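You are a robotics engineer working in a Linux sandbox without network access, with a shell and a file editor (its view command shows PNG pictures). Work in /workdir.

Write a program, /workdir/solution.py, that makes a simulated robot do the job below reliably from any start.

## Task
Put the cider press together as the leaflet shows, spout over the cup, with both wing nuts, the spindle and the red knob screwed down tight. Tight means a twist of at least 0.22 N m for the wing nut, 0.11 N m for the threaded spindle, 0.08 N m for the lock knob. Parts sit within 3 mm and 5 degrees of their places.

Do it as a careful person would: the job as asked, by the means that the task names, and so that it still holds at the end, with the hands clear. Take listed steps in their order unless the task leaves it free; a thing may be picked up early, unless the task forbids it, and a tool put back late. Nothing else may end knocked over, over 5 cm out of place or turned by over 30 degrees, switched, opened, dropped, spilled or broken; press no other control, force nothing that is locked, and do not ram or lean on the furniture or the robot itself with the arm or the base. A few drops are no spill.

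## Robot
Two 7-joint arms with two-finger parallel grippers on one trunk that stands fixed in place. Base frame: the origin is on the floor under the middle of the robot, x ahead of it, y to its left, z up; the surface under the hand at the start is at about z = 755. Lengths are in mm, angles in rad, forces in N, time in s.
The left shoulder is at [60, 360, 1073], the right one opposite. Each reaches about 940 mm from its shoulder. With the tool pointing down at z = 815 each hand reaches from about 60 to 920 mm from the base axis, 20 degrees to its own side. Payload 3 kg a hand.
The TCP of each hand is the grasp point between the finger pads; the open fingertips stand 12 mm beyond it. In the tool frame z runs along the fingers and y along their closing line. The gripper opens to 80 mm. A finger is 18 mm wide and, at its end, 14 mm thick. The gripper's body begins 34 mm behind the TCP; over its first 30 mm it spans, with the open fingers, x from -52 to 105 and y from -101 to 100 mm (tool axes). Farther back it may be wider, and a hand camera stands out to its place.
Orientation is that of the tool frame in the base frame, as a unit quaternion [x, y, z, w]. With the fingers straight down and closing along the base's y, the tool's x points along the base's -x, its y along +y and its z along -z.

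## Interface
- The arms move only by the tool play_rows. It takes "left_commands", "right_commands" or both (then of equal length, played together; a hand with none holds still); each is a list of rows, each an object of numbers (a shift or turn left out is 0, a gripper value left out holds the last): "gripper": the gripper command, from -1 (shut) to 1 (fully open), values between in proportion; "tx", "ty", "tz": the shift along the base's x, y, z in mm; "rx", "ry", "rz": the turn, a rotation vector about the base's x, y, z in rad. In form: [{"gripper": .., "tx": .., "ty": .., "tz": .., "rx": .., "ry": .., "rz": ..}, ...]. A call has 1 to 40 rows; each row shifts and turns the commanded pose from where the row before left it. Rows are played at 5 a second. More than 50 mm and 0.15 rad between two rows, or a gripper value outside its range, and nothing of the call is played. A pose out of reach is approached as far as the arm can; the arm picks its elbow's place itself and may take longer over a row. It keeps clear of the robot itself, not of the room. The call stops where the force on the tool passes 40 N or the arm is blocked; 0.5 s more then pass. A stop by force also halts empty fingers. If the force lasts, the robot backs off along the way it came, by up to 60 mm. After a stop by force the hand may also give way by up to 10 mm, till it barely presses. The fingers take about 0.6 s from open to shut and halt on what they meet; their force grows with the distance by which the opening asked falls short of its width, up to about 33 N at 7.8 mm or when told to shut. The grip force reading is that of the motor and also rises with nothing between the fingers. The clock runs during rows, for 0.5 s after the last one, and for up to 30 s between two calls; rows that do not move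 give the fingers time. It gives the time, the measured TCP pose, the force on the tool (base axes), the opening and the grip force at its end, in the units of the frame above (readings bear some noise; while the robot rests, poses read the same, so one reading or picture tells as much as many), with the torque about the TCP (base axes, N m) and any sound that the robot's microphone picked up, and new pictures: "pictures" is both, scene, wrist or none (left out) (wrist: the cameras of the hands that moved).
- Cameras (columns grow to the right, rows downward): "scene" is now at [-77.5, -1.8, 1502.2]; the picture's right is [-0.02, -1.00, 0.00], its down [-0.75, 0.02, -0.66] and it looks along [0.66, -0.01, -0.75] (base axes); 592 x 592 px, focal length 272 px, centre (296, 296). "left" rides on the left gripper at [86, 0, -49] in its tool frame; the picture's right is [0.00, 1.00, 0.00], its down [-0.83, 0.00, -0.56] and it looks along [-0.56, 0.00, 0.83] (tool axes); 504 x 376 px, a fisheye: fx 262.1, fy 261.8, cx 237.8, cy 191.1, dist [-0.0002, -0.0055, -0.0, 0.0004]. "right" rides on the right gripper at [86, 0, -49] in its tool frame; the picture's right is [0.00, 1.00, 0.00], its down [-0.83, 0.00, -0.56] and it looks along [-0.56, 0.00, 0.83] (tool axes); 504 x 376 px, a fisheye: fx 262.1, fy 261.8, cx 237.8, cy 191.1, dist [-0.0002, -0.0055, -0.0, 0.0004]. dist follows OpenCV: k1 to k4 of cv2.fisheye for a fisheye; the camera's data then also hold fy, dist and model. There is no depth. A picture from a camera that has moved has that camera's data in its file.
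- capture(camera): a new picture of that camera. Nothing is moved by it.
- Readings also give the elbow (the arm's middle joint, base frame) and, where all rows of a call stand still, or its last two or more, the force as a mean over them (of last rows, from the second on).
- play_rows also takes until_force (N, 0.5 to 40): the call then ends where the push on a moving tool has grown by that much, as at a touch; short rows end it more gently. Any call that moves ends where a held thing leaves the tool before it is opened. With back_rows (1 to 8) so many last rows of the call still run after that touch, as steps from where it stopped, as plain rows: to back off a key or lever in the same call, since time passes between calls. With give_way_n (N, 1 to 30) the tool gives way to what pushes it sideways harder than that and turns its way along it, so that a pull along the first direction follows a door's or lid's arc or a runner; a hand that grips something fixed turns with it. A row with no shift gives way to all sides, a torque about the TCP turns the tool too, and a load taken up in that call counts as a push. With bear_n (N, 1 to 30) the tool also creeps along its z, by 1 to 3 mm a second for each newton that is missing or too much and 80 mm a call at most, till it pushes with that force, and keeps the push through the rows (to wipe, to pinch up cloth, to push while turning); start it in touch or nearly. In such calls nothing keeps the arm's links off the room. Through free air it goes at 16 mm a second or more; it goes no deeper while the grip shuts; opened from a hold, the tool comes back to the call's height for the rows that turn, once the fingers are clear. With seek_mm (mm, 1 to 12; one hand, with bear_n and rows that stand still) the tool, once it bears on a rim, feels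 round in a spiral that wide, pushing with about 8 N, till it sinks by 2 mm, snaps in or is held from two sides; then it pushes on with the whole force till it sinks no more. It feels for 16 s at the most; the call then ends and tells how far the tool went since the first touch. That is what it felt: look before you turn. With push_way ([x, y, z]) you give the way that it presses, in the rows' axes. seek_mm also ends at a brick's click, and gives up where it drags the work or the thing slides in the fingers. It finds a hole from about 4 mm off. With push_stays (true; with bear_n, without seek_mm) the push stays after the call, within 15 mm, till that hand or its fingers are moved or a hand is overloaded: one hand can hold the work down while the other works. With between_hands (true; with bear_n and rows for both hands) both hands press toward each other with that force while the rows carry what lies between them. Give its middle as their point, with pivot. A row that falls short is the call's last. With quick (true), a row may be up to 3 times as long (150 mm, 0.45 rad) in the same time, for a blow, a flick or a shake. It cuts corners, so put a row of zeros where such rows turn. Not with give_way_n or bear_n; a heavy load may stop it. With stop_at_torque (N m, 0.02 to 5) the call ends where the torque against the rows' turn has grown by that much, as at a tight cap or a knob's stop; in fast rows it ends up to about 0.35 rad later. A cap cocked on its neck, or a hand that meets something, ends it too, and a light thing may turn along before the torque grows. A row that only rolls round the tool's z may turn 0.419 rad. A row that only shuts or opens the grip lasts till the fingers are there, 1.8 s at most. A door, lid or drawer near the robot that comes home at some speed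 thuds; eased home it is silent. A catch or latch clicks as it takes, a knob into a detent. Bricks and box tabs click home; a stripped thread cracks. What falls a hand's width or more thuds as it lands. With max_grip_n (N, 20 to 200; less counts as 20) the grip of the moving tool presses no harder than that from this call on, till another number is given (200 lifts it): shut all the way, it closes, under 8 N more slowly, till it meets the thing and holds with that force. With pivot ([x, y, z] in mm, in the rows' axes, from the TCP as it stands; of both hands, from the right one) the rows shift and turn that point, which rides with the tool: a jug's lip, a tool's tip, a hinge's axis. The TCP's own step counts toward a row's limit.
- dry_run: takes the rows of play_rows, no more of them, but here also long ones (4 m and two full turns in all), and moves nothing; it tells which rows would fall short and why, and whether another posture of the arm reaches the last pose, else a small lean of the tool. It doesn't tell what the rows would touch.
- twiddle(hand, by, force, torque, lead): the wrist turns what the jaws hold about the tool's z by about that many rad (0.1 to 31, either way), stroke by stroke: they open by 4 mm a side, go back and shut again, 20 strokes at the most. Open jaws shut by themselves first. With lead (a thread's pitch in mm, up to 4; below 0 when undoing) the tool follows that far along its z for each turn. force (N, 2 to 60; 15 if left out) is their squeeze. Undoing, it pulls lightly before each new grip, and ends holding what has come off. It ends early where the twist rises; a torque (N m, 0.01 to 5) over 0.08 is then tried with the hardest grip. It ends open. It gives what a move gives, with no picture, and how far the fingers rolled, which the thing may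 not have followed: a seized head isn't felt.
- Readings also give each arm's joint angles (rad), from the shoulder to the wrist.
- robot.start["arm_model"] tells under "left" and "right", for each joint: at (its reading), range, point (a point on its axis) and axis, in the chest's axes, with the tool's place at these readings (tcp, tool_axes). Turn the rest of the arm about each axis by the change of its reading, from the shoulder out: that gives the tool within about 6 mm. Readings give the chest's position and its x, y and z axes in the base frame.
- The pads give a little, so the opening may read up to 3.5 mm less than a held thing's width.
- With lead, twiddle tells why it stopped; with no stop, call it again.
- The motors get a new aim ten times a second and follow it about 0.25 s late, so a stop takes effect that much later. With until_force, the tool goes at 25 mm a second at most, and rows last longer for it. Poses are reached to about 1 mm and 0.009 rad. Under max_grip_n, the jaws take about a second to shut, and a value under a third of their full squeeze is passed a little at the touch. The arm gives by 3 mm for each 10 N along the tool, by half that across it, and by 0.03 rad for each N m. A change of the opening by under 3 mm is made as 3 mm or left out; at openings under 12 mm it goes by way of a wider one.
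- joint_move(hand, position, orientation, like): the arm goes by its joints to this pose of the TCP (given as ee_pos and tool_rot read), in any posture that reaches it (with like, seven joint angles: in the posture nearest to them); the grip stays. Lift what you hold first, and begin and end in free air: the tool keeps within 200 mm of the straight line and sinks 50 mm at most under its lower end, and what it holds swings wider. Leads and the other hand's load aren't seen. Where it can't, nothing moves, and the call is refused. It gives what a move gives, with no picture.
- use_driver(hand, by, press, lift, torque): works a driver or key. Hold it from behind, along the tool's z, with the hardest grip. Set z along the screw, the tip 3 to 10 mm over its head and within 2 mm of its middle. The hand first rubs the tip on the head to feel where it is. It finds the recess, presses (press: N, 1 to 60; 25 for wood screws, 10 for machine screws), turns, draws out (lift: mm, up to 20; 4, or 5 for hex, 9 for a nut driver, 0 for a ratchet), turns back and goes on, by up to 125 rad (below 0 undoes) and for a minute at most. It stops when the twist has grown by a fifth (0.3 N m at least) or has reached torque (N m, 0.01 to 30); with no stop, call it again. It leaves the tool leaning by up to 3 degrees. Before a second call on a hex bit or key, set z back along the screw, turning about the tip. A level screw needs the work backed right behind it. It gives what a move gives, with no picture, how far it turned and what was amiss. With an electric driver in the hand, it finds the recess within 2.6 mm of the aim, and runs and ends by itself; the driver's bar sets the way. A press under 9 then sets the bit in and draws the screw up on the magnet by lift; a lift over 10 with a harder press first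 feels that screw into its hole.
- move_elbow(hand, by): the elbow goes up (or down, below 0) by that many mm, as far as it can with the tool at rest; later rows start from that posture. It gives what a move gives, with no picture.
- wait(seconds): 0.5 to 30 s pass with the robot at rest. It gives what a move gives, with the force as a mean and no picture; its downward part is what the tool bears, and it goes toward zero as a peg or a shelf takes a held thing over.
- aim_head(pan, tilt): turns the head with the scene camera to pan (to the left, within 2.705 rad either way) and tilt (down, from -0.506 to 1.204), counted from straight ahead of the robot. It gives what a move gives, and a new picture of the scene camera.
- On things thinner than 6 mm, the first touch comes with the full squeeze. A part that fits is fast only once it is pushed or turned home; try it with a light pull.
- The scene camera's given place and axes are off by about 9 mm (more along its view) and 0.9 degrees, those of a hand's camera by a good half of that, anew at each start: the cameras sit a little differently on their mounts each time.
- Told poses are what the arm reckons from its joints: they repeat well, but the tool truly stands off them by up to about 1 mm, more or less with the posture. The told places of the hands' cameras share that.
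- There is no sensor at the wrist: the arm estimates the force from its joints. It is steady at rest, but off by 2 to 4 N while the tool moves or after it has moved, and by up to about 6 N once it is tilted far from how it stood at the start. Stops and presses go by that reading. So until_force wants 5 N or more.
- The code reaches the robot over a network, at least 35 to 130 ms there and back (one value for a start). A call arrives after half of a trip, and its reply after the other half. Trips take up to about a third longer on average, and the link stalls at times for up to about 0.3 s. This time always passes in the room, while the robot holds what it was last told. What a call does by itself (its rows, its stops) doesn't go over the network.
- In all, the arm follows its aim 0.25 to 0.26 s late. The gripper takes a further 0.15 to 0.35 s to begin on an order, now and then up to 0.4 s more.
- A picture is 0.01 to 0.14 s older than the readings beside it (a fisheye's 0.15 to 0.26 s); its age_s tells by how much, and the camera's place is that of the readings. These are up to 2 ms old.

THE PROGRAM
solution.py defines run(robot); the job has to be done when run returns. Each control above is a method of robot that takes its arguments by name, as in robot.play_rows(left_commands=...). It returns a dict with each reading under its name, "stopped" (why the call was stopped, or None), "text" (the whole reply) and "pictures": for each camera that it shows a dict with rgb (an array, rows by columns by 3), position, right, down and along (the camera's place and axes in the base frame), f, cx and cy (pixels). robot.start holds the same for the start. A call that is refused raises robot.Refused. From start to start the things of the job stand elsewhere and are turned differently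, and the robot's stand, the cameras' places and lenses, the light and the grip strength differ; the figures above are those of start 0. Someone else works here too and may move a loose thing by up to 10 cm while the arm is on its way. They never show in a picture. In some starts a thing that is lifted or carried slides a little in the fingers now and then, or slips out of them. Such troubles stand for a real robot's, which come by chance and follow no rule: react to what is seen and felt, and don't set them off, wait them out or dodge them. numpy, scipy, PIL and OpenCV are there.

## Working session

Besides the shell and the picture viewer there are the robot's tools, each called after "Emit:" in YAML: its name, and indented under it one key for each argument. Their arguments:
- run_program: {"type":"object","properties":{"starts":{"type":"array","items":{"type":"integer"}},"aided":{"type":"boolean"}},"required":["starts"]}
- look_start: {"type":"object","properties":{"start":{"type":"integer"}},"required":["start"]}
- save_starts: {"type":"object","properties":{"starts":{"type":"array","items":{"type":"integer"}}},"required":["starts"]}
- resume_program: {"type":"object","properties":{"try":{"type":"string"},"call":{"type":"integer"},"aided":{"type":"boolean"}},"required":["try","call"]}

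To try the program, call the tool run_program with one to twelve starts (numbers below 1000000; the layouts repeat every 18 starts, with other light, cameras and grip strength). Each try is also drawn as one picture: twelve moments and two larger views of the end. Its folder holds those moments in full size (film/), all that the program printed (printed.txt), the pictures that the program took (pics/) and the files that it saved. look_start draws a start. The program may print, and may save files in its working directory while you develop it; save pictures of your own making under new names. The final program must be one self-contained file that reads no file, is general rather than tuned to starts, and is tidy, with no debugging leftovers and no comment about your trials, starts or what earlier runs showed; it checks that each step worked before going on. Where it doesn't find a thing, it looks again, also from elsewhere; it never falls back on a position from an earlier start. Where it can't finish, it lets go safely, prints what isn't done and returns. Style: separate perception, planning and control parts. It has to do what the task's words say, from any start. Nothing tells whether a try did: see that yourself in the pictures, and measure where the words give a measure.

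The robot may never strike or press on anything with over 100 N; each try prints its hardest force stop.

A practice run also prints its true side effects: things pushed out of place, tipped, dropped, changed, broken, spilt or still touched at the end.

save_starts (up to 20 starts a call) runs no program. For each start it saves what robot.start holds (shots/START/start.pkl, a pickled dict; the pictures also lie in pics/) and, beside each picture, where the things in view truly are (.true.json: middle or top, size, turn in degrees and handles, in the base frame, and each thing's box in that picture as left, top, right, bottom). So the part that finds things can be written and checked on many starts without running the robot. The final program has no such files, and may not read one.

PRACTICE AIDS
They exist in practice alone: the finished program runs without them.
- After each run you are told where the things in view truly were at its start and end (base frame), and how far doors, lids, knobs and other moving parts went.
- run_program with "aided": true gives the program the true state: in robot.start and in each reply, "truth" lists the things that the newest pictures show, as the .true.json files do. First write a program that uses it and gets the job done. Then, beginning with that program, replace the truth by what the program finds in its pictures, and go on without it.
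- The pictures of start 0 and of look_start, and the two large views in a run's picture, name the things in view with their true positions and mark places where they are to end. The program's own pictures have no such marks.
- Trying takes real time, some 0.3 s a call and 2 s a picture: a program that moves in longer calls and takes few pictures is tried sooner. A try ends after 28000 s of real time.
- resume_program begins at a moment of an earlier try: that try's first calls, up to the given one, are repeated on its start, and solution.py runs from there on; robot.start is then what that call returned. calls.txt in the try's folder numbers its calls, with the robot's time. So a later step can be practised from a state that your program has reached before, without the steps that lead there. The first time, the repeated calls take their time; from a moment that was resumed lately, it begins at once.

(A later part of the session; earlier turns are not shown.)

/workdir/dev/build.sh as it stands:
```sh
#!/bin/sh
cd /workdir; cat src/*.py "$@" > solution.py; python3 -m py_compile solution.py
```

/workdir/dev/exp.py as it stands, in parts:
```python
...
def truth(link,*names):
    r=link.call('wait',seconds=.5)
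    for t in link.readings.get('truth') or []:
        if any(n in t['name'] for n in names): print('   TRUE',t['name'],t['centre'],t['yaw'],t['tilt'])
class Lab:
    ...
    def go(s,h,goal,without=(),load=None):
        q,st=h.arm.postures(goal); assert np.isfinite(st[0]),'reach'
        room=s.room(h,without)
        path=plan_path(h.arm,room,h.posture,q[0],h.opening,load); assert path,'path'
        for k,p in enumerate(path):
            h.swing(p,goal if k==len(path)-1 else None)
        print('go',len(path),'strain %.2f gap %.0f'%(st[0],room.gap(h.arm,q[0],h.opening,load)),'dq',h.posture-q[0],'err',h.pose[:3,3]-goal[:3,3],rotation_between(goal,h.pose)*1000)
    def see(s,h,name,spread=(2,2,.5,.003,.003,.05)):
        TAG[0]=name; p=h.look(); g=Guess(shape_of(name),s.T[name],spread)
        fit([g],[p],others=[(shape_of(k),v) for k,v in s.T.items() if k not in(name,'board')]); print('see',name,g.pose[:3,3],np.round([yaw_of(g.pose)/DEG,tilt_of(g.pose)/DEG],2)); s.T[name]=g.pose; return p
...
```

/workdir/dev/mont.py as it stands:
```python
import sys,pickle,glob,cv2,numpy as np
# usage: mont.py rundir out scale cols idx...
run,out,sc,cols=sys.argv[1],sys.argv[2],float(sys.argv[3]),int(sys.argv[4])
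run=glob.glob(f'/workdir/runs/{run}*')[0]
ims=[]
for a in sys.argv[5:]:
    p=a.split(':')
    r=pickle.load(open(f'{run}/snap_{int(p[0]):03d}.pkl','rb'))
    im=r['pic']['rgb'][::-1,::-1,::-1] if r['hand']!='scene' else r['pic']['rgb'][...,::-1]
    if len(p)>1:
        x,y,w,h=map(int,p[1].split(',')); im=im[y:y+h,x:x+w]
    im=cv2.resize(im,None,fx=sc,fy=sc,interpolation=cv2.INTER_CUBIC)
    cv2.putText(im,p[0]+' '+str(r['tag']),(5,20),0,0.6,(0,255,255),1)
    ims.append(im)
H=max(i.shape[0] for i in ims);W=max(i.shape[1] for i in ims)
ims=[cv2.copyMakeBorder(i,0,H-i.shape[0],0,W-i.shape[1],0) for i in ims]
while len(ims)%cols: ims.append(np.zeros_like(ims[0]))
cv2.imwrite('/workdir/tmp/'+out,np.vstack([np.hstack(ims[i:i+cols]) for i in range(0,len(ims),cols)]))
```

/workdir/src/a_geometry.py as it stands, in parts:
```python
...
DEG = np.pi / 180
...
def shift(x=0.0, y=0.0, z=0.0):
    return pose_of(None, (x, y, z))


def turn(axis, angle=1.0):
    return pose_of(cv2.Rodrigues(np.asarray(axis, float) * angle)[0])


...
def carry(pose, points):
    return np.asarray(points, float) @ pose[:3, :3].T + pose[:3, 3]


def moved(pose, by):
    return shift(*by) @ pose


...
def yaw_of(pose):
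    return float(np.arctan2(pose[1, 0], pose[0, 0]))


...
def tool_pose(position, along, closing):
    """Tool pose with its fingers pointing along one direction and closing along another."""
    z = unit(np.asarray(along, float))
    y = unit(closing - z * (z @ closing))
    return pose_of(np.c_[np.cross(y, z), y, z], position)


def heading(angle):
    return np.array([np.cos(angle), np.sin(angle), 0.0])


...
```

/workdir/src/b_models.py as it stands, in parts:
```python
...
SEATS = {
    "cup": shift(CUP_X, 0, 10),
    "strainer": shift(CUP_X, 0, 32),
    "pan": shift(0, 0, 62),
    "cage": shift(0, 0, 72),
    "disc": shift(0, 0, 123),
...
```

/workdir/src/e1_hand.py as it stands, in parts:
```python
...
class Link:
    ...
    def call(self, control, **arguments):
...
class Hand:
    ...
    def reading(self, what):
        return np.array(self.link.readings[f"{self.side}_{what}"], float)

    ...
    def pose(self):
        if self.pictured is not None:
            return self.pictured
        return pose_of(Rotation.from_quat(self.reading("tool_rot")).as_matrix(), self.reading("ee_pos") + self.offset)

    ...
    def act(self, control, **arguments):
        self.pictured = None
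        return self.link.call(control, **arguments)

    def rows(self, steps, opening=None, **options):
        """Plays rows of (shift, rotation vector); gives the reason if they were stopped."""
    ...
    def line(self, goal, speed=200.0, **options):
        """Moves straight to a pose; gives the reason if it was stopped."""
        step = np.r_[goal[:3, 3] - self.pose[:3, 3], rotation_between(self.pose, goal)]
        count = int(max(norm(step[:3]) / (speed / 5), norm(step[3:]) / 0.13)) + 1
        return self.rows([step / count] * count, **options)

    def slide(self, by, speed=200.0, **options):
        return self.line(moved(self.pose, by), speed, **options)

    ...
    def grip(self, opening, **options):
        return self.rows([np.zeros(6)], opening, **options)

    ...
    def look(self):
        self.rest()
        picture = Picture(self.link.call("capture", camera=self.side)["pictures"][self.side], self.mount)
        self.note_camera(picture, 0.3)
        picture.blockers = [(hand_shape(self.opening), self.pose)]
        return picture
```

View /workdir/tmp/a.png

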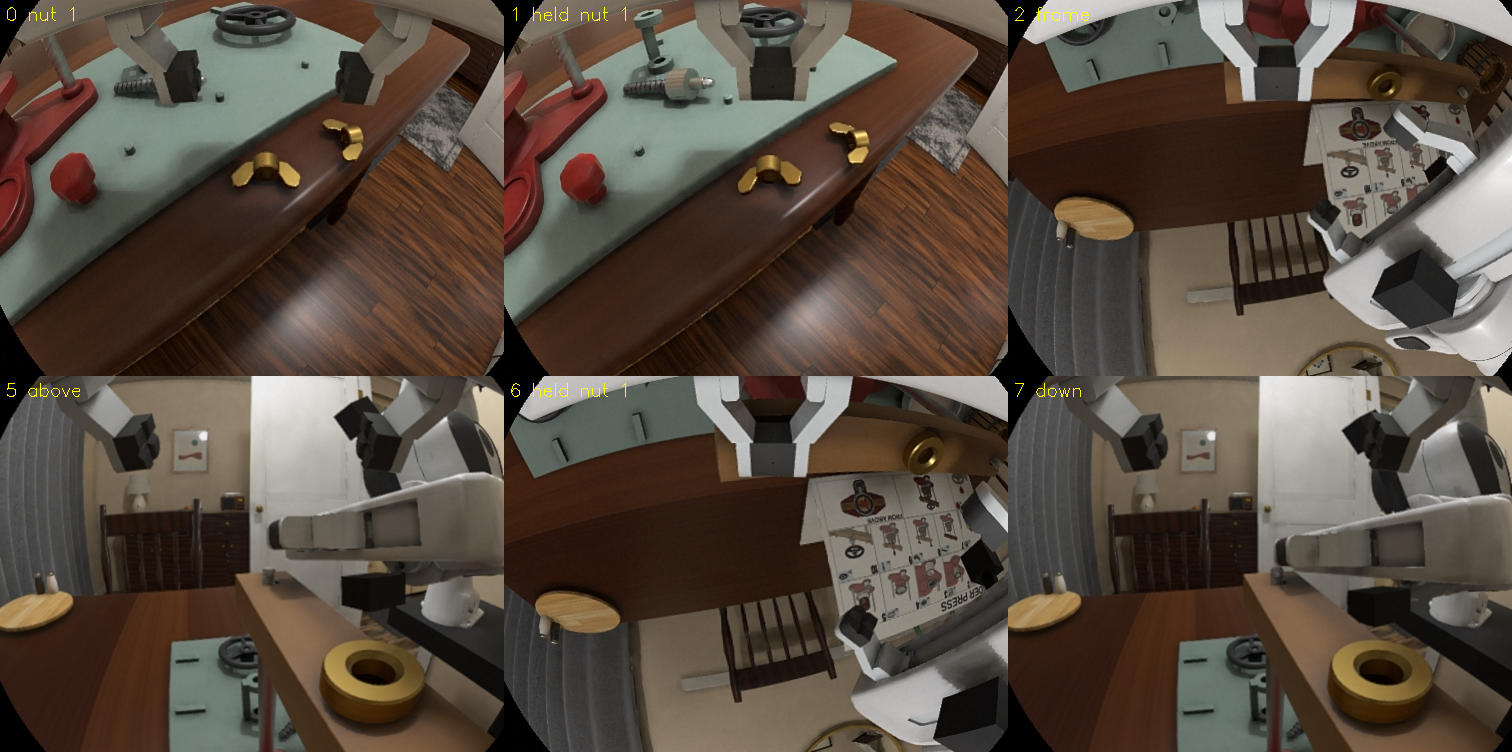

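```bash
cd /workdir; python3 dev/mont.py 010 a.png 1.0 3 1 4 5 6 8 9
```

```text
(no output)
```

View /workdir/tmp/a.png

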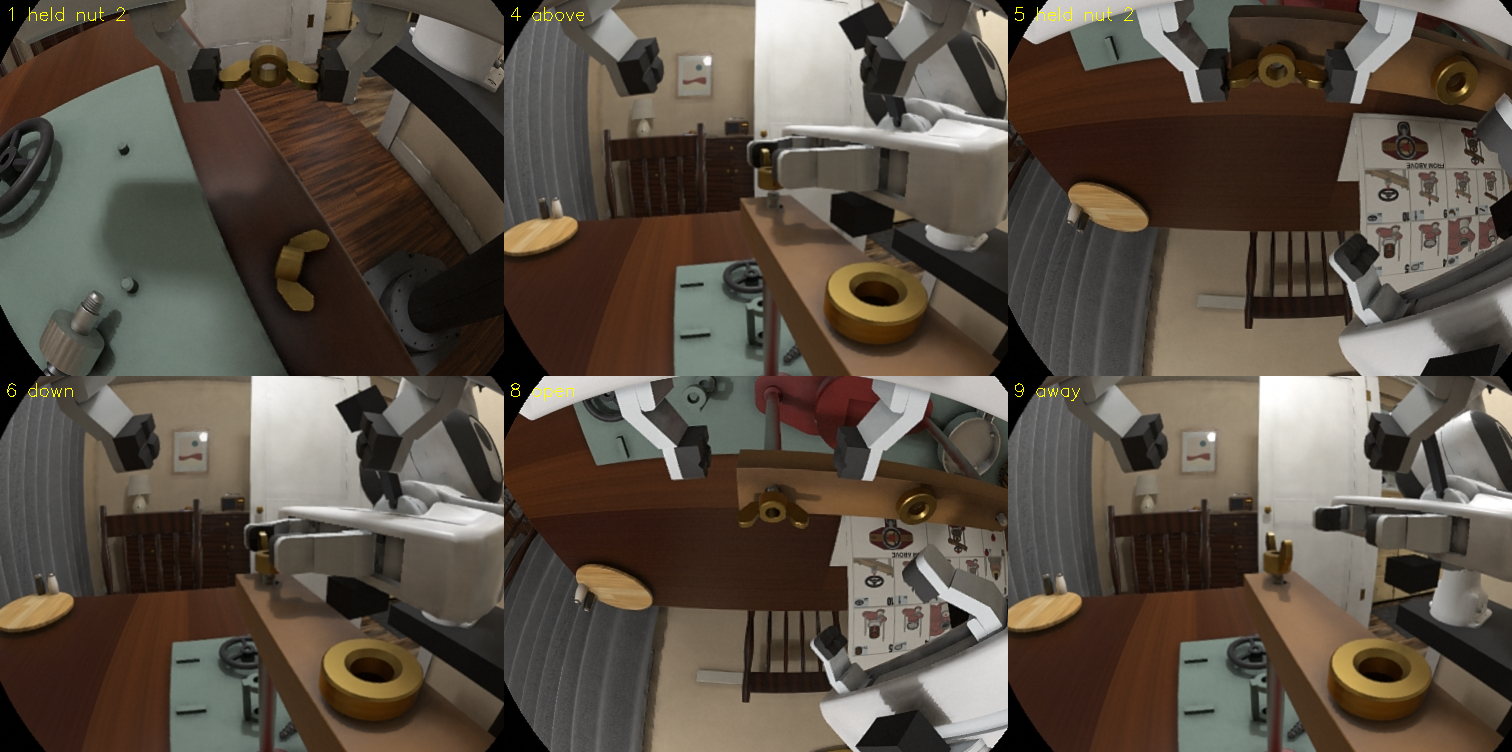

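```bash
cd /workdir; cat > dev/x3.py <<'E'
def run(robot):
    L=Lab(robot); R=L.H['right']; Lf=L.H['left']; T=L.T; T['beam']=T['frame']@SEATS['beam']
    T['nut 2']=T['frame']@shift(0,-100,219.5)@turn(Z,np.pi/2)
    g=tool_pose(carry(T['nut 2'],(0,0,19)),-Z,Y)
    L.go(Lf,tool_pose((400,460,1100),-Z,Y))
    L.go(R,moved(g,(0,0,50))); L.see(R,'nut 2',(1,1,1,.02,.02,.1)); N=T['nut 2']
    g=tool_pose(carry(N,(0,0,19)),-Z,Y)
    VERBOSE[0]=True
    R.line(g,100); R.look(); print(R.pose[:3,3]-g[:3,3],R.posture)
    R.grip(0); truth(L.link,'nut','frame'); print(R.force)
    for k in range(2):
        for j in range(3):
            R.rows([(0,0,-.3,0,0,-np.pi/16)]*4)
            truth(L.link,'nut')
        R.look()
        print(R.posture)
        R.grip(52); truth(L.link,'nut'); R.rows([(0,0,0,0,0,np.pi/8)]*8); R.grip(0); truth(L.link,'nut'); 
    R.act('twiddle',hand='right',by=6.3,force=15,lead=1.5,torque=.3); truth(L.link,'nut','frame'); R.look()
    R.act('twiddle',hand='right',by=31,force=15,lead=1.5,torque=.3); truth(L.link,'nut','frame'); R.look()
E
sh dev/build.sh dev/exp.py dev/x1.py dev/x3.py
```

```text
(no output)
```

Emit:
resume_program:
  try: "010_start11"
  call: 75
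  aided: true

```text
start 11: the program ran to its end; ended at 219 s after 45 calls; force stops 0; side effects: none; picture: runs/011_start11/film.png
truly, at the start (base frame, mm): enamel juice cup middle [530.0, 145.0, 787.0], turned -90.0 degrees; cup strainer middle [456.0, 232.0, 768.0], turned 171.0 degrees; spouted pan middle [662.0, 190.0, 786.0], turned -90.0 degrees; slatted cage middle [699.0, 358.0, 804.0], turned 153.0 degrees; pressing disc middle [473.0, 368.0, 785.0], turned 31.0 degrees; cross beam middle [720.0, -290.0, 790.0], turned -90.0 degrees; hand wheel middle [620.0, -335.0, 785.0], turned -90.0 degrees; wing nut middle [453.0, -199.0, 763.0], turned -133.0 degrees; wing nut middle [438.0, -262.0, 763.0], turned 154.0 degrees; threaded spindle middle [580.0, -187.0, 778.0], turned 101.0 degrees; lock knob middle [484.0, -143.0, 782.0], turned -1.0 degrees; press frame middle [618.0, -20.0, 877.0], turned -90.0 degrees; cider making board middle [615.0, -20.0, 793.0], turned -90.0 degrees
truly, at the end (base frame, mm): enamel juice cup middle [530.0, 145.0, 787.0], turned -90.0 degrees; cup strainer middle [456.0, 232.0, 768.0], turned 171.0 degrees; spouted pan middle [662.0, 190.0, 786.0], turned -90.0 degrees; slatted cage middle [699.0, 358.0, 804.0], turned 153.0 degrees; pressing disc middle [472.0, 368.0, 784.0], turned 32.0 degrees; cross beam middle [650.0, -21.0, 972.0], turned -91.0 degrees; hand wheel middle [620.0, -335.0, 785.0], turned -90.0 degrees; wing nut middle [453.0, -199.0, 763.0], turned -133.0 degrees; wing nut middle [650.0, -120.0, 992.0], turned -20.0 degrees; threaded spindle middle [581.0, -187.0, 778.0], turned 101.0 degrees; lock knob middle [484.0, -143.0, 782.0], turned -1.0 degrees; press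 frame middle [618.0, -20.0, 877.0], turned -90.0 degrees; cider making board middle [615.0, -20.0, 793.0], turned -90.0 degrees
mean force: [-0.06, -2.26, -0.5]
   TRUE wing nut [453.0, -199.0, 763.0] -133.0 90
   TRUE wing nut [650.0, -120.0, 997.0] -44.0 0
  #22 111.6 play_rows r [649.8, -120.0, 1002.8] F[0.2, -0.6, -2.4] T[0.13, 0.12, 0.1] o52.2 g0.0
  #23 113.2 play_rows r [650.0, -120.2, 1002.8] F[0.9, -0.9, -2.3] T[0.12, 0.12, 0.08] o40.3 g26.1 left_mean force: [0.28, -2.95, 0.85] right_mean force: [0.78, -0.83, -2.33]
   TRUE wing nut [453.0, -199.0, 763.0] -133.0 90
   TRUE wing nut [650.0, -120.0, 997.0] -44.0 0
  #25 115.6 play_rows r [649.9, -120.2, 1002.6] F[-2.0, -1.1, 1.9] T[0.24, -0.09, 0.04] o40.3 g26.1
   TRUE wing nut [453.0, -199.0, 763.0] -133.0 90
   TRUE wing nut [650.0, -120.0, 996.0] -89.0 0
  #27 118.0 play_rows r [649.9, -120.2, 1002.4] F[0.2, -1.0, 5.2] T[0.16, 0.17, 0.0] o40.3 g26.2
   TRUE wing nut [453.0, -199.0, 763.0] -133.0 90
   TRUE wing nut [650.0, -120.0, 996.0] -134.0 0
  #29 120.5 play_rows r [650.0, -120.0, 1002.1] F[-1.3, -0.6, 6.6] T[0.04, -0.03, -0.01] o40.3 g26.0
   TRUE wing nut [453.0, -199.0, 763.0] -133.0 90
   TRUE wing nut [650.0, -120.0, 996.0] -179.0 0
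[ 1.46  1.31 -1.67  1.71  1.29  1.63  1.29]
  #33 124.2 play_rows r [650.0, -120.0, 1002.1] F[-0.9, -0.4, -0.5] T[0.04, -0.09, 0.02] o52.2 g0.0 left_mean force: [1.02, -2.85, 0.9] right_mean force: [-0.78, -0.41, -0.18]
   TRUE wing nut [453.0, -199.0, 763.0] -133.0 90
   TRUE wing nut [650.0, -120.0, 996.0] -179.0 0
  #35 127.4 play_rows r [650.1, -119.3, 998.9] F[-0.8, -1.2, -1.8] T[0.32, 0.02, -0.01] o52.2 g0.1
  #36 129.0 play_rows r [650.0, -120.0, 998.9] F[-0.8, -1.6, -2.3] T[0.33, -0.02, 0.02] o40.3 g25.3 left_mean force: [1.01, -2.34, 0.0] right_mean force: [-0.84, -1.36, -2.18]
   TRUE wing nut [453.0, -199.0, 763.0] -133.0 90
   TRUE wing nut [650.0, -120.0, 996.0] -179.0 0
  #38 149.8 twiddle r [649.8, -119.3, 997.3] F[-0.9, -1.0, -0.9] T[0.28, -0.09, 0.02] o61.4 g0.0 left_mean force: [-0.75, -1.15, -0.85] right_mean force: [-0.48, -0.99, -1.37] fingers rolled: 6.301 strokes: 3
   TRUE wing nut [453.0, -199.0, 763.0] -133.0 90
   TRUE wing nut [650.0, -120.0, 995.0] -180.0 0
   TRUE press frame [618.0, -20.0, 877.0] -90.0 0
  #42 217.3 twiddle r [650.1, -119.8, 993.0] F[-0.7, -1.6, -0.8] T[0.13, 0.09, 0.16] o61.4 g0.1 left_mean force: [0.23, 0.44, 2.18] right_mean force: [-0.52, -1.58, -0.73] fingers rolled: 16.057 strokes: 6
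   TRUE wing nut [453.0, -199.0, 763.0] -133.0 90
   TRUE wing nut [650.0, -120.0, 992.0] -20.0 0
   TRUE press frame [618.0, -20.0, 877.0] -90.0 0
```

```bash
cd /workdir; grep -v "453.0, -199" runs/011*/printed.txt | cut -c1-420
```

```text
go 1 strain 0.21 gap 60 dq [ 0.   -0.01 -0.    0.   -0.   -0.01  0.01] err [-0.42  0.45 -0.13] [ 4. -4.  2.]
go 2 strain 0.06 gap 60 dq [-0.01 -0.    0.01  0.   -0.    0.    0.01] err [-0.01 -0.55 -0.28] [-2.  2. -2.]
see nut 2 [ 650.66 -121.34  986.8 ] [91.27  0.77]
  #7 93.8 play_rows r [650.0, -119.9, 1006.8] F[-0.6, -0.5, -1.1] T[0.18, -0.05, 0.04] o54.8 g0.0
[0.11 0.67 0.58] [ 0.33  0.33  0.06  1.8  -0.03  1.02  0.41]
  #10 96.9 play_rows r [649.9, -120.0, 1006.7] F[-1.1, -0.5, -0.8] T[0.16, -0.05, -0.03] o40.7 g26.2 left_mean force: [0.01, -2.17, 1.56] right_mean force: [-0.88, -0.57, -0.78]
   TRUE wing nut [650.0, -120.0, 997.0] 91.0 0
   TRUE press frame [618.0, -20.0, 877.0] -90.0 0
[-1.  -0.4 -0.8]
  #12 99.3 play_rows r [649.9, -119.8, 1006.5] F[-2.3, -0.7, 1.4] T[0.12, -0.21, 0.03] o40.7 g26.3
   TRUE wing nut [650.0, -120.0, 997.0] 46.0 0
  #14 101.9 play_rows r [650.1, -119.7, 1006.4] F[-2.2, -3.2, 4.4] T[0.37, -0.14, -0.02] o40.7 g26.2
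   TRUE wing nut [650.0, -120.0, 997.0] 1.0 0
  #16 104.9 play_rows r [649.3, -120.8, 1003.7] F[-3.6, -6.9, 2.3] T[0.38, 0.13, 0.16] o40.3 g26.2
   TRUE wing nut [650.0, -120.0, 997.0] -44.0 0
[ 1.45  1.35 -1.71  1.71  1.33  1.67  2.08]
  #20 108.4 play_rows r [649.3, -120.7, 1003.7] F[-0.2, -2.0, -0.6] T[0.24, 0.0, 0.12] o52.2 g0.1 left_mean force: [0.44, -2.16, 0.71] right_mean force: [-0.06, -2.26, -0.5]
   TRUE wing nut [650.0, -120.0, 997.0] -44.0 0
  #22 111.6 play_rows r [649.8, -120.0, 1002.8] F[0.2, -0.6, -2.4] T[0.13, 0.12, 0.1] o52.2 g0.0
  #23 113.2 play_rows r [650.0, -120.2, 1002.8] F[0.9, -0.9, -2.3] T[0.12, 0.12, 0.08] o40.3 g26.1 left_mean force: [0.28, -2.95, 0.85] right_mean force: [0.78, -0.83, -2.33]
   TRUE wing nut [650.0, -120.0, 997.0] -44.0 0
  #25 115.6 play_rows r [649.9, -120.2, 1002.6] F[-2.0, -1.1, 1.9] T[0.24, -0.09, 0.04] o40.3 g26.1
   TRUE wing nut [650.0, -120.0, 996.0] -89.0 0
  #27 118.0 play_rows r [649.9, -120.2, 1002.4] F[0.2, -1.0, 5.2] T[0.16, 0.17, 0.0] o40.3 g26.2
   TRUE wing nut [650.0, -120.0, 996.0] -134.0 0
  #29 120.5 play_rows r [650.0, -120.0, 1002.1] F[-1.3, -0.6, 6.6] T[0.04, -0.03, -0.01] o40.3 g26.0
   TRUE wing nut [650.0, -120.0, 996.0] -179.0 0
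[ 1.46  1.31 -1.67  1.71  1.29  1.63  1.29]
  #33 124.2 play_rows r [650.0, -120.0, 1002.1] F[-0.9, -0.4, -0.5] T[0.04, -0.09, 0.02] o52.2 g0.0 left_mean force: [1.02, -2.85, 0.9] right_mean force: [-0.78, -0.41, -0.18]
   TRUE wing nut [650.0, -120.0, 996.0] -179.0 0
  #35 127.4 play_rows r [650.1, -119.3, 998.9] F[-0.8, -1.2, -1.8] T[0.32, 0.02, -0.01] o52.2 g0.1
  #36 129.0 play_rows r [650.0, -120.0, 998.9] F[-0.8, -1.6, -2.3] T[0.33, -0.02, 0.02] o40.3 g25.3 left_mean force: [1.01, -2.34, 0.0] right_mean force: [-0.84, -1.36, -2.18]
   TRUE wing nut [650.0, -120.0, 996.0] -179.0 0
  #38 149.8 twiddle r [649.8, -119.3, 997.3] F[-0.9, -1.0, -0.9] T[0.28, -0.09, 0.02] o61.4 g0.0 left_mean force: [-0.75, -1.15, -0.85] right_mean force: [-0.48, -0.99, -1.37] fingers rolled: 6.301 strokes: 3
   TRUE wing nut [650.0, -120.0, 995.0] -180.0 0
   TRUE press frame [618.0, -20.0, 877.0] -90.0 0
  #42 217.3 twiddle r [650.1, -119.8, 993.0] F[-0.7, -1.6, -0.8] T[0.13, 0.09, 0.16] o61.4 g0.1 left_mean force: [0.23, 0.44, 2.18] right_mean force: [-0.52, -1.58, -0.73] fingers rolled: 16.057 strokes: 6
   TRUE wing nut [650.0, -120.0, 992.0] -20.0 0
   TRUE press frame [618.0, -20.0, 877.0] -90.0 0
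```

```bash
cd /workdir; tail -3 runs/011*/calls.txt; cat > dev/x4.py <<'E'
def run(robot):
    L=Lab(robot); R=L.H['right']; Lf=L.H['left']; T=L.T
    VERBOSE[0]=True; print(R.posture)
    r=R.act('twiddle',hand='right',by=31,force=15,lead=1.25,torque=.3); print(r['text']); print({k:v for k,v in r.items() if k not in('text','truth','pictures') and not k.startswith(('left','right'))}); truth(L.link,'nut','frame'); R.look()
    print(R.posture)
E
sh dev/build.sh dev/exp.py dev/x1.py dev/x4.py
```

```text
118 218.3 s wait
119 219.4 s wait
120 219.4 s capture
```

Emit:
resume_program:
  try: "011_start11"
  call: 120
  aided: true

```text
start 11: the program ran to its end; ended at 285 s after 5 calls; force stops 0; side effects: press beam is still touched; picture: runs/012_start11/film.png
truly, at the start (base frame, mm): enamel juice cup middle [530.0, 145.0, 787.0], turned -90.0 degrees; cup strainer middle [456.0, 232.0, 768.0], turned 171.0 degrees; spouted pan middle [662.0, 190.0, 786.0], turned -90.0 degrees; slatted cage middle [699.0, 358.0, 804.0], turned 153.0 degrees; pressing disc middle [473.0, 368.0, 785.0], turned 31.0 degrees; cross beam middle [720.0, -290.0, 790.0], turned -90.0 degrees; hand wheel middle [620.0, -335.0, 785.0], turned -90.0 degrees; wing nut middle [453.0, -199.0, 763.0], turned -133.0 degrees; wing nut middle [438.0, -262.0, 763.0], turned 154.0 degrees; threaded spindle middle [580.0, -187.0, 778.0], turned 101.0 degrees; lock knob middle [484.0, -143.0, 782.0], turned -1.0 degrees; press frame middle [618.0, -20.0, 877.0], turned -90.0 degrees; cider making board middle [615.0, -20.0, 793.0], turned -90.0 degrees
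truly, at the end (base frame, mm): enamel juice cup middle [530.0, 145.0, 787.0], turned -90.0 degrees; cup strainer middle [456.0, 232.0, 768.0], turned 171.0 degrees; spouted pan middle [662.0, 190.0, 786.0], turned -90.0 degrees; slatted cage middle [699.0, 358.0, 804.0], turned 153.0 degrees; pressing disc middle [472.0, 368.0, 784.0], turned 32.0 degrees; cross beam middle [650.0, -21.0, 972.0], turned -90.0 degrees; hand wheel middle [620.0, -335.0, 785.0], turned -90.0 degrees; wing nut middle [453.0, -199.0, 763.0], turned -133.0 degrees; wing nut middle [650.0, -121.0, 990.0], turned 75.0 degrees; threaded spindle middle [580.0, -187.0, 778.0], turned 101.0 degrees; lock knob middle [484.0, -143.0, 782.0], turned -1.0 degrees; press frame middle [618.0, -21.0, 877.0], turned -90.0 degrees; cider making board middle [615.0, -20.0, 793.0], turned -90.0 degrees
[ 1.05  0.44 -0.74  1.82  0.34  1.01  2.08]
  #2 282.6 twiddle r [649.3, -120.3, 991.6] F[1.2, -0.4, -0.5] T[0.11, 0.12, -0.01] o61.4 g0.0 left_mean force: [-1.31, -1.4, 1.12] right_mean force: [1.12, -0.31, -0.45] fingers rolled: 11.798 strokes: 6 stopped: the twist at the wrist rose to the torque asked for
time_s: 282.6
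left_ee_pos: [400.0, 459.1, 1099.6]
left_tool_rot: [-0.001, 1.0, 0.002, 0.002]
left_wrist_force: [-1.3, -1.5, 1.2]
left_mean force: [-1.31, -1.4, 1.12]
left_wrist_torque: [0.28, -0.16, -0.04]
left_opening: 79.9
left_finger_force: 0.1
left_joint angles: [-0.192, -0.637, -0.079, 2.597, -0.054, 1.178, -0.234]
left_elbow: [-61.1, 343.1, 1375.9]
right_ee_pos: [649.3, -120.3, 991.6]
right_tool_rot: [0.123, 0.992, -0.003, 0.008]
right_wrist_force: [1.2, -0.4, -0.5]
right_mean force: [1.12, -0.31, -0.45]
right_wrist_torque: [0.11, 0.12, -0.01]
right_opening: 61.4
right_finger_force: 0.0
right_joint angles: [0.668, 0.349, -0.307, 1.831, 0.112, 0.97, 0.562]
right_elbow: [218.0, -266.9, 1342.8]
chest position: [-0.1, 0.0, 1073.0]
chest axes: [[1.0, 0.0, 0.0], [0.0, 1.0, 0.0], [0.0, 0.0, 1.0]]
head pan, tilt: [0.101, 0.986]
fingers rolled: 11.798
strokes: 6
stopped: the twist at the wrist rose to the torque asked for
{'stopped': 'the twist at the wrist rose to the torque asked for', 'time_s': 282.6, 'chest position': [-0.1, 0.0, 1073.0], 'chest axes': [[1.0, 0.0, 0.0], [0.0, 1.0, 0.0], [0.0, 0.0, 1.0]], 'head pan, tilt': [0.101, 0.986], 'fingers rolled': 11.798, 'strokes': 6}
   TRUE wing nut [453.0, -199.0, 763.0] -133.0 90
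   TRUE wing nut [650.0, -121.0, 990.0] 75.0 0
   TRUE press frame [618.0, -21.0, 877.0] -90.0 0
[ 0.67  0.35 -0.31  1.83  0.11  0.97  0.56]
```

```bash
cd /workdir; grep -v "453.0, -199" runs/012*/printed.txt | cut -c1-620
```

```text
[ 1.05  0.44 -0.74  1.82  0.34  1.01  2.08]
  #2 282.6 twiddle r [649.3, -120.3, 991.6] F[1.2, -0.4, -0.5] T[0.11, 0.12, -0.01] o61.4 g0.0 left_mean force: [-1.31, -1.4, 1.12] right_mean force: [1.12, -0.31, -0.45] fingers rolled: 11.798 strokes: 6 stopped: the twist at the wrist rose to the torque asked for
time_s: 282.6
left_ee_pos: [400.0, 459.1, 1099.6]
left_tool_rot: [-0.001, 1.0, 0.002, 0.002]
left_wrist_force: [-1.3, -1.5, 1.2]
left_mean force: [-1.31, -1.4, 1.12]
left_wrist_torque: [0.28, -0.16, -0.04]
left_opening: 79.9
left_finger_force: 0.1
left_joint angles: [-0.192, -0.637, -0.079, 2.597, -0.054, 1.178, -0.234]
left_elbow: [-61.1, 343.1, 1375.9]
right_ee_pos: [649.3, -120.3, 991.6]
right_tool_rot: [0.123, 0.992, -0.003, 0.008]
right_wrist_force: [1.2, -0.4, -0.5]
right_mean force: [1.12, -0.31, -0.45]
right_wrist_torque: [0.11, 0.12, -0.01]
right_opening: 61.4
right_finger_force: 0.0
right_joint angles: [0.668, 0.349, -0.307, 1.831, 0.112, 0.97, 0.562]
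right_elbow: [218.0, -266.9, 1342.8]
chest position: [-0.1, 0.0, 1073.0]
chest axes: [[1.0, 0.0, 0.0], [0.0, 1.0, 0.0], [0.0, 0.0, 1.0]]
head pan, tilt: [0.101, 0.986]
fingers rolled: 11.798
strokes: 6
stopped: the twist at the wrist rose to the torque asked for
{'stopped': 'the twist at the wrist rose to the torque asked for', 'time_s': 282.6, 'chest position': [-0.1, 0.0, 1073.0], 'chest axes': [[1.0, 0.0, 0.0], [0.0, 1.0, 0.0], [0.0, 0.0, 1.0]], 'head pan, tilt': [0.101, 0.986], 'fingers rolled': 11.798, 'strokes': 6}
   TRUE wing nut [650.0, -121.0, 990.0] 75.0 0
   TRUE press frame [618.0, -21.0, 877.0] -90.0 0
[ 0.67  0.35 -0.31  1.83  0.11  0.97  0.56]
```

```bash
cd /workdir; tail -1 runs/012*/calls.txt; cat > dev/x4.py <<'E'
def nutyaw(L):
    L.link.call('wait',seconds=.5)
    return [(t['centre'],t['yaw']) for t in L.link.readings['truth'] if (t['name']=='wing nut' and t['centre'][2]>900) or 'frame' in t['name']]
def run(robot):
    L=Lab(robot); R=L.H['right']; Lf=L.H['left']; T=L.T
    R.slide((0,0,8)); R.look()
    R.line(tool_pose(R.pose[:3,3],-Z,heading(110*DEG)))
    for k in range(5):
        R.rows([(0,0,0,0,0,-7*DEG)]); print('free',R.reading('wrist_torque'),nutyaw(L),R.reading('wrist_torque'))
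    R.grip(0); print(R.opening,R.reading('wrist_torque'),nutyaw(L))
    for k in range(4):
        R.rows([(0,0,0,0,0,3*DEG)]); print('back',R.reading('wrist_torque'),nutyaw(L),R.reading('wrist_torque'),yaw_of(R.pose)/DEG)
    for k in range(30):
        r=R.act('play_rows',right_commands=[dict(rz=-3*DEG)]); print(k,R.reading('wrist_torque'),nutyaw(L),R.reading('wrist_torque'),'%.1f'%(yaw_of(R.pose)/DEG),R.opening,r.get('sound'),[x for x in r if not x.startswith(('left','right','chest','head','time','text','truth','pict','stopped'))])
    R.grip(60); R.slide((0,0,30)); R.look(); print(nutyaw(L))
E
sh dev/build.sh dev/exp.py dev/x1.py dev/x4.py
```

```text
125 284.7 s capture
```

Emit:
resume_program:
  try: "012_start11"
  call: 125
  aided: true

```text
start 11: the program ran to its end; ended at 367 s after 90 calls; force stops 0; side effects: none; picture: runs/013_start11/film.png
truly, at the start (base frame, mm): enamel juice cup middle [530.0, 145.0, 787.0], turned -90.0 degrees; cup strainer middle [456.0, 232.0, 768.0], turned 171.0 degrees; spouted pan middle [662.0, 190.0, 786.0], turned -90.0 degrees; slatted cage middle [699.0, 358.0, 804.0], turned 153.0 degrees; pressing disc middle [473.0, 368.0, 785.0], turned 31.0 degrees; cross beam middle [720.0, -290.0, 790.0], turned -90.0 degrees; hand wheel middle [620.0, -335.0, 785.0], turned -90.0 degrees; wing nut middle [453.0, -199.0, 763.0], turned -133.0 degrees; wing nut middle [438.0, -262.0, 763.0], turned 154.0 degrees; threaded spindle middle [580.0, -187.0, 778.0], turned 101.0 degrees; lock knob middle [484.0, -143.0, 782.0], turned -1.0 degrees; press frame middle [618.0, -20.0, 877.0], turned -90.0 degrees; cider making board middle [615.0, -20.0, 793.0], turned -90.0 degrees
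truly, at the end (base frame, mm): enamel juice cup middle [530.0, 145.0, 787.0], turned -90.0 degrees; cup strainer middle [456.0, 232.0, 768.0], turned 171.0 degrees; spouted pan middle [662.0, 190.0, 786.0], turned -90.0 degrees; slatted cage middle [699.0, 358.0, 804.0], turned 153.0 degrees; pressing disc middle [471.0, 368.0, 784.0], turned 32.0 degrees; cross beam middle [650.0, -22.0, 972.0], turned -90.0 degrees; hand wheel middle [620.0, -335.0, 785.0], turned -90.0 degrees; wing nut middle [453.0, -199.0, 763.0], turned -133.0 degrees; wing nut middle [650.0, -122.0, 989.0], turned 74.0 degrees; threaded spindle middle [580.0, -187.0, 778.0], turned 101.0 degrees; lock knob middle [484.0, -143.0, 782.0], turned -1.0 degrees; press frame middle [619.0, -22.0, 877.0], turned -90.0 degrees; cider making board middle [615.0, -20.0, 793.0], turned -90.0 degrees
1.0, 989.0], 67.0), ([618.0, -21.0, 877.0], -90.0)] [ 0.37 -0.1  -0.05] 137.8 39.2 None []
13 [ 0.22 -0.09 -0.04] [([650.0, -121.0, 989.0], 67.0), ([618.0, -21.0, 877.0], -90.0)] [ 0.22 -0.09 -0.06] 135.2 38.5 None []
14 [ 0.23 -0.11 -0.01] [([650.0, -121.0, 989.0], 67.0), ([618.0, -21.0, 877.0], -90.0)] [ 0.2  -0.09 -0.04] 131.7 37.7 None []
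  #56 336.5 play_rows r [648.9, -118.6, 999.8] F[-0.4, 2.1, 0.5] T[-0.02, 0.08, 0.16] o15.2 g25.6 stopped in row 1 (right hand): the held thing left the tool; the commanded pose is now the measured one
15 [-0.02  0.08  0.16] [([651.0, -122.0, 990.0], 106.0), ([619.0, -22.0, 877.0], -90.0)] [0.06 0.05 0.12] 128.9 14.8 None []
16 [ 0.06 -0.06  0.12] [([651.0, -122.0, 990.0], 103.0), ([619.0, -22.0, 877.0], -90.0)] [ 0.04 -0.06  0.11] 126.1 14.8 None []
17 [0.14 0.03 0.15] [([651.0, -122.0, 990.0], 100.0), ([619.0, -22.0, 877.0], -90.0)] [0.13 0.04 0.13] 122.9 14.8 None []
18 [ 0.05 -0.02  0.1 ] [([651.0, -122.0, 990.0], 97.0), ([619.0, -22.0, 877.0], -90.0)] [ 0.04 -0.02  0.1 ] 119.7 14.8 None []
19 [ 0.03 -0.07  0.1 ] [([651.0, -122.0, 990.0], 94.0), ([619.0, -22.0, 877.0], -90.0)] [ 0.   -0.08  0.09] 117.0 14.8 None []
20 [0.19 0.02 0.18] [([651.0, -122.0, 990.0], 91.0), ([619.0, -22.0, 877.0], -90.0)] [0.19 0.01 0.17] 114.0 14.8 None []
21 [ 0.18 -0.2   0.14] [([651.0, -122.0, 990.0], 89.0), ([619.0, -22.0, 877.0], -90.0)] [ 0.19 -0.2   0.12] 111.1 14.8 None []
22 [ 0.21 -0.26  0.16] [([651.0, -122.0, 990.0], 86.0), ([619.0, -22.0, 877.0], -90.0)] [ 0.21 -0.21  0.13] 107.9 14.8 None []
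23 [ 0.21 -0.14  0.11] [([651.0, -122.0, 990.0], 84.0), ([619.0, -22.0, 877.0], -90.0)] [ 0.22 -0.16  0.06] 105.2 14.8 None []
24 [ 0.32 -0.16  0.26] [([651.0, -122.0, 990.0], 81.0), ([619.0, -22.0, 877.0], -90.0)] [ 0.33 -0.17  0.2 ] 102.1 14.8 None []
25 [ 0.14 -0.29  0.27] [([651.0, -122.0, 990.0], 79.0), ([619.0, -22.0, 877.0], -90.0)] [ 0.14 -0.27  0.21] 99.4 15.2 None []
26 [ 0.2  -0.16  0.31] [([651.0, -122.0, 990.0], 77.0), ([619.0, -22.0, 877.0], -90.0)] [ 0.15 -0.21  0.22] 96.2 15.2 None []
27 [ 0.23 -0.09  0.19] [([650.0, -122.0, 989.0], 75.0), ([619.0, -22.0, 877.0], -90.0)] [ 0.23 -0.05  0.17] 93.4 15.2 None []
28 [ 0.2  -0.22  0.13] [([650.0, -122.0, 989.0], 74.0), ([619.0, -22.0, 877.0], -90.0)] [ 0.21 -0.21  0.08] 90.0 15.2 None []
29 [ 0.11 -0.14  0.11] [([650.0, -122.0, 989.0], 74.0), ([619.0, -22.0, 877.0], -90.0)] [ 0.12 -0.15  0.06] 87.1 15.5 None []
[([650.0, -122.0, 989.0], 74.0), ([619.0, -22.0, 877.0], -90.0)]
```

```bash
cd /workdir; cat runs/013*/printed.txt | cut -c1-620
```

```text
free [0.21 0.11 0.11] [([650.0, -121.0, 989.0], 75.0), ([618.0, -21.0, 877.0], -90.0)] [0.22 0.11 0.09]
free [0.15 0.14 0.04] [([650.0, -121.0, 989.0], 75.0), ([618.0, -21.0, 877.0], -90.0)] [0.08 0.09 0.09]
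free [ 0.06 -0.21  0.1 ] [([650.0, -121.0, 989.0], 75.0), ([618.0, -21.0, 877.0], -90.0)] [ 0.07 -0.2   0.1 ]
free [ 0.19 -0.09  0.13] [([650.0, -121.0, 989.0], 75.0), ([618.0, -21.0, 877.0], -90.0)] [ 0.18 -0.08  0.12]
free [-0.09 -0.11  0.05] [([650.0, -121.0, 989.0], 75.0), ([618.0, -21.0, 877.0], -90.0)] [-0.06 -0.12  0.07]
40.3 [-0.07 -0.05  0.07] [([650.0, -121.0, 989.0], 75.0), ([618.0, -21.0, 877.0], -90.0)]
back [ 0.02 -0.01 -0.03] [([650.0, -121.0, 989.0], 78.0), ([618.0, -21.0, 877.0], -90.0)] [ 0.06 -0.01  0.02] 167.95200188849753
back [ 0.11 -0.02  0.09] [([650.0, -121.0, 990.0], 81.0), ([618.0, -21.0, 877.0], -90.0)] [ 0.07 -0.02  0.15] 170.9389498467217
back [ 0.12 -0.08  0.04] [([650.0, -121.0, 990.0], 84.0), ([618.0, -21.0, 877.0], -90.0)] [ 0.12 -0.08  0.07] 173.81187771172517
back [-0.02  0.    0.08] [([650.0, -121.0, 990.0], 87.0), ([618.0, -21.0, 877.0], -90.0)] [-0.01  0.    0.12] 176.90677632336167
0 [ 0.05 -0.09  0.16] [([650.0, -121.0, 990.0], 84.0), ([618.0, -21.0, 877.0], -90.0)] [ 0.08 -0.09  0.13] 174.2 40.3 None []
1 [ 0.05 -0.04  0.25] [([650.0, -121.0, 990.0], 81.0), ([618.0, -21.0, 877.0], -90.0)] [ 0.06 -0.01  0.17] 171.1 40.3 None []
2 [ 0.03 -0.1   0.15] [([650.0, -121.0, 989.0], 78.0), ([618.0, -21.0, 877.0], -90.0)] [ 0.09 -0.08  0.08] 168.1 40.3 None []
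3 [-0.07  0.    0.3 ] [([650.0, -121.0, 989.0], 76.0), ([618.0, -21.0, 877.0], -90.0)] [-0.08 -0.04  0.21] 165.3 40.3 None []
4 [ 0.16 -0.2   0.19] [([650.0, -121.0, 989.0], 73.0), ([618.0, -21.0, 877.0], -90.0)] [ 0.01 -0.2   0.13] 162.3 40.3 None []
5 [ 0.1  -0.07  0.27] [([650.0, -121.0, 989.0], 70.0), ([618.0, -21.0, 877.0], -90.0)] [ 0.15 -0.04  0.22] 159.5 40.3 None []
6 [0.09 0.03 0.31] [([650.0, -121.0, 989.0], 69.0), ([618.0, -21.0, 877.0], -90.0)] [0.08 0.07 0.18] 156.3 40.3 None []
7 [0.15 0.01 0.25] [([650.0, -121.0, 989.0], 68.0), ([618.0, -21.0, 877.0], -90.0)] [ 0.23 -0.06  0.23] 153.5 40.3 None []
8 [ 0.14 -0.03  0.29] [([650.0, -121.0, 989.0], 67.0), ([618.0, -21.0, 877.0], -90.0)] [ 0.17 -0.03  0.19] 150.5 40.3 None []
9 [ 0.09 -0.14  0.12] [([650.0, -121.0, 989.0], 67.0), ([618.0, -21.0, 877.0], -90.0)] [ 0.08 -0.11  0.03] 147.2 40.3 None []
10 [0.17 0.   0.2 ] [([650.0, -121.0, 989.0], 67.0), ([618.0, -21.0, 877.0], -90.0)] [0.12 0.05 0.16] 144.4 40.0 None []
11 [ 0.32 -0.07  0.05] [([650.0, -121.0, 989.0], 67.0), ([618.0, -21.0, 877.0], -90.0)] [ 0.26 -0.05  0.04] 141.0 39.6 None []
12 [ 0.34 -0.07 -0.02] [([650.0, -121.0, 989.0], 67.0), ([618.0, -21.0, 877.0], -90.0)] [ 0.37 -0.1  -0.05] 137.8 39.2 None []
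13 [ 0.22 -0.09 -0.04] [([650.0, -121.0, 989.0], 67.0), ([618.0, -21.0, 877.0], -90.0)] [ 0.22 -0.09 -0.06] 135.2 38.5 None []
14 [ 0.23 -0.11 -0.01] [([650.0, -121.0, 989.0], 67.0), ([618.0, -21.0, 877.0], -90.0)] [ 0.2  -0.09 -0.04] 131.7 37.7 None []
  #56 336.5 play_rows r [648.9, -118.6, 999.8] F[-0.4, 2.1, 0.5] T[-0.02, 0.08, 0.16] o15.2 g25.6 stopped in row 1 (right hand): the held thing left the tool; the commanded pose is now the measured one
15 [-0.02  0.08  0.16] [([651.0, -122.0, 990.0], 106.0), ([619.0, -22.0, 877.0], -90.0)] [0.06 0.05 0.12] 128.9 14.8 None []
16 [ 0.06 -0.06  0.12] [([651.0, -122.0, 990.0], 103.0), ([619.0, -22.0, 877.0], -90.0)] [ 0.04 -0.06  0.11] 126.1 14.8 None []
17 [0.14 0.03 0.15] [([651.0, -122.0, 990.0], 100.0), ([619.0, -22.0, 877.0], -90.0)] [0.13 0.04 0.13] 122.9 14.8 None []
18 [ 0.05 -0.02  0.1 ] [([651.0, -122.0, 990.0], 97.0), ([619.0, -22.0, 877.0], -90.0)] [ 0.04 -0.02  0.1 ] 119.7 14.8 None []
19 [ 0.03 -0.07  0.1 ] [([651.0, -122.0, 990.0], 94.0), ([619.0, -22.0, 877.0], -90.0)] [ 0.   -0.08  0.09] 117.0 14.8 None []
20 [0.19 0.02 0.18] [([651.0, -122.0, 990.0], 91.0), ([619.0, -22.0, 877.0], -90.0)] [0.19 0.01 0.17] 114.0 14.8 None []
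21 [ 0.18 -0.2   0.14] [([651.0, -122.0, 990.0], 89.0), ([619.0, -22.0, 877.0], -90.0)] [ 0.19 -0.2   0.12] 111.1 14.8 None []
22 [ 0.21 -0.26  0.16] [([651.0, -122.0, 990.0], 86.0), ([619.0, -22.0, 877.0], -90.0)] [ 0.21 -0.21  0.13] 107.9 14.8 None []
23 [ 0.21 -0.14  0.11] [([651.0, -122.0, 990.0], 84.0), ([619.0, -22.0, 877.0], -90.0)] [ 0.22 -0.16  0.06] 105.2 14.8 None []
24 [ 0.32 -0.16  0.26] [([651.0, -122.0, 990.0], 81.0), ([619.0, -22.0, 877.0], -90.0)] [ 0.33 -0.17  0.2 ] 102.1 14.8 None []
25 [ 0.14 -0.29  0.27] [([651.0, -122.0, 990.0], 79.0), ([619.0, -22.0, 877.0], -90.0)] [ 0.14 -0.27  0.21] 99.4 15.2 None []
26 [ 0.2  -0.16  0.31] [([651.0, -122.0, 990.0], 77.0), ([619.0, -22.0, 877.0], -90.0)] [ 0.15 -0.21  0.22] 96.2 15.2 None []
27 [ 0.23 -0.09  0.19] [([650.0, -122.0, 989.0], 75.0), ([619.0, -22.0, 877.0], -90.0)] [ 0.23 -0.05  0.17] 93.4 15.2 None []
28 [ 0.2  -0.22  0.13] [([650.0, -122.0, 989.0], 74.0), ([619.0, -22.0, 877.0], -90.0)] [ 0.21 -0.21  0.08] 90.0 15.2 None []
29 [ 0.11 -0.14  0.11] [([650.0, -122.0, 989.0], 74.0), ([619.0, -22.0, 877.0], -90.0)] [ 0.12 -0.15  0.06] 87.1 15.5 None []
[([650.0, -122.0, 989.0], 74.0), ([619.0, -22.0, 877.0], -90.0)]
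```

```bash
cd /workdir; cat > dev/x4.py <<'E'
def nutyaw(L):
    L.link.call('wait',seconds=.5)
    return [(t['centre'],t['yaw']) for t in L.link.readings['truth'] if (t['name']=='wing nut' and t['centre'][2]>900) or 'frame' in t['name']]
def run(robot):
    L=Lab(robot); R=L.H['right']; Lf=L.H['left']; T=L.T
    R.slide((0,0,30)); R.look(); p=R.pose[:3,3]
    R.line(tool_pose(p,-Z,heading(165*DEG)),opening=30); R.line(tool_pose((p[0],p[1],995),-Z,heading(165*DEG))); R.grip(0)
    print(R.opening,R.reading('wrist_torque'),nutyaw(L),R.posture)
    for k in range(4):
        R.rows([(0,0,0,0,0,6*DEG)]); print('back',R.reading('wrist_torque'),nutyaw(L),R.reading('wrist_torque'),yaw_of(R.pose)/DEG)
    for k in range(30):
        r=R.act('play_rows',right_commands=[dict(rz=-5*DEG)]); print(k,R.reading('wrist_torque'),nutyaw(L),R.reading('wrist_torque'),'%.1f'%(yaw_of(R.pose)/DEG),R.opening,R.reading('finger_force'),[(x,r[x]) for x in r if not x.startswith(('left','right','chest','head','time','text','truth','pict','stopped'))])
    R.grip(60); R.slide((0,0,30)); R.look(); print(nutyaw(L))
E
sh dev/build.sh dev/exp.py dev/x1.py dev/x4.py
```

```text
(no output)
```

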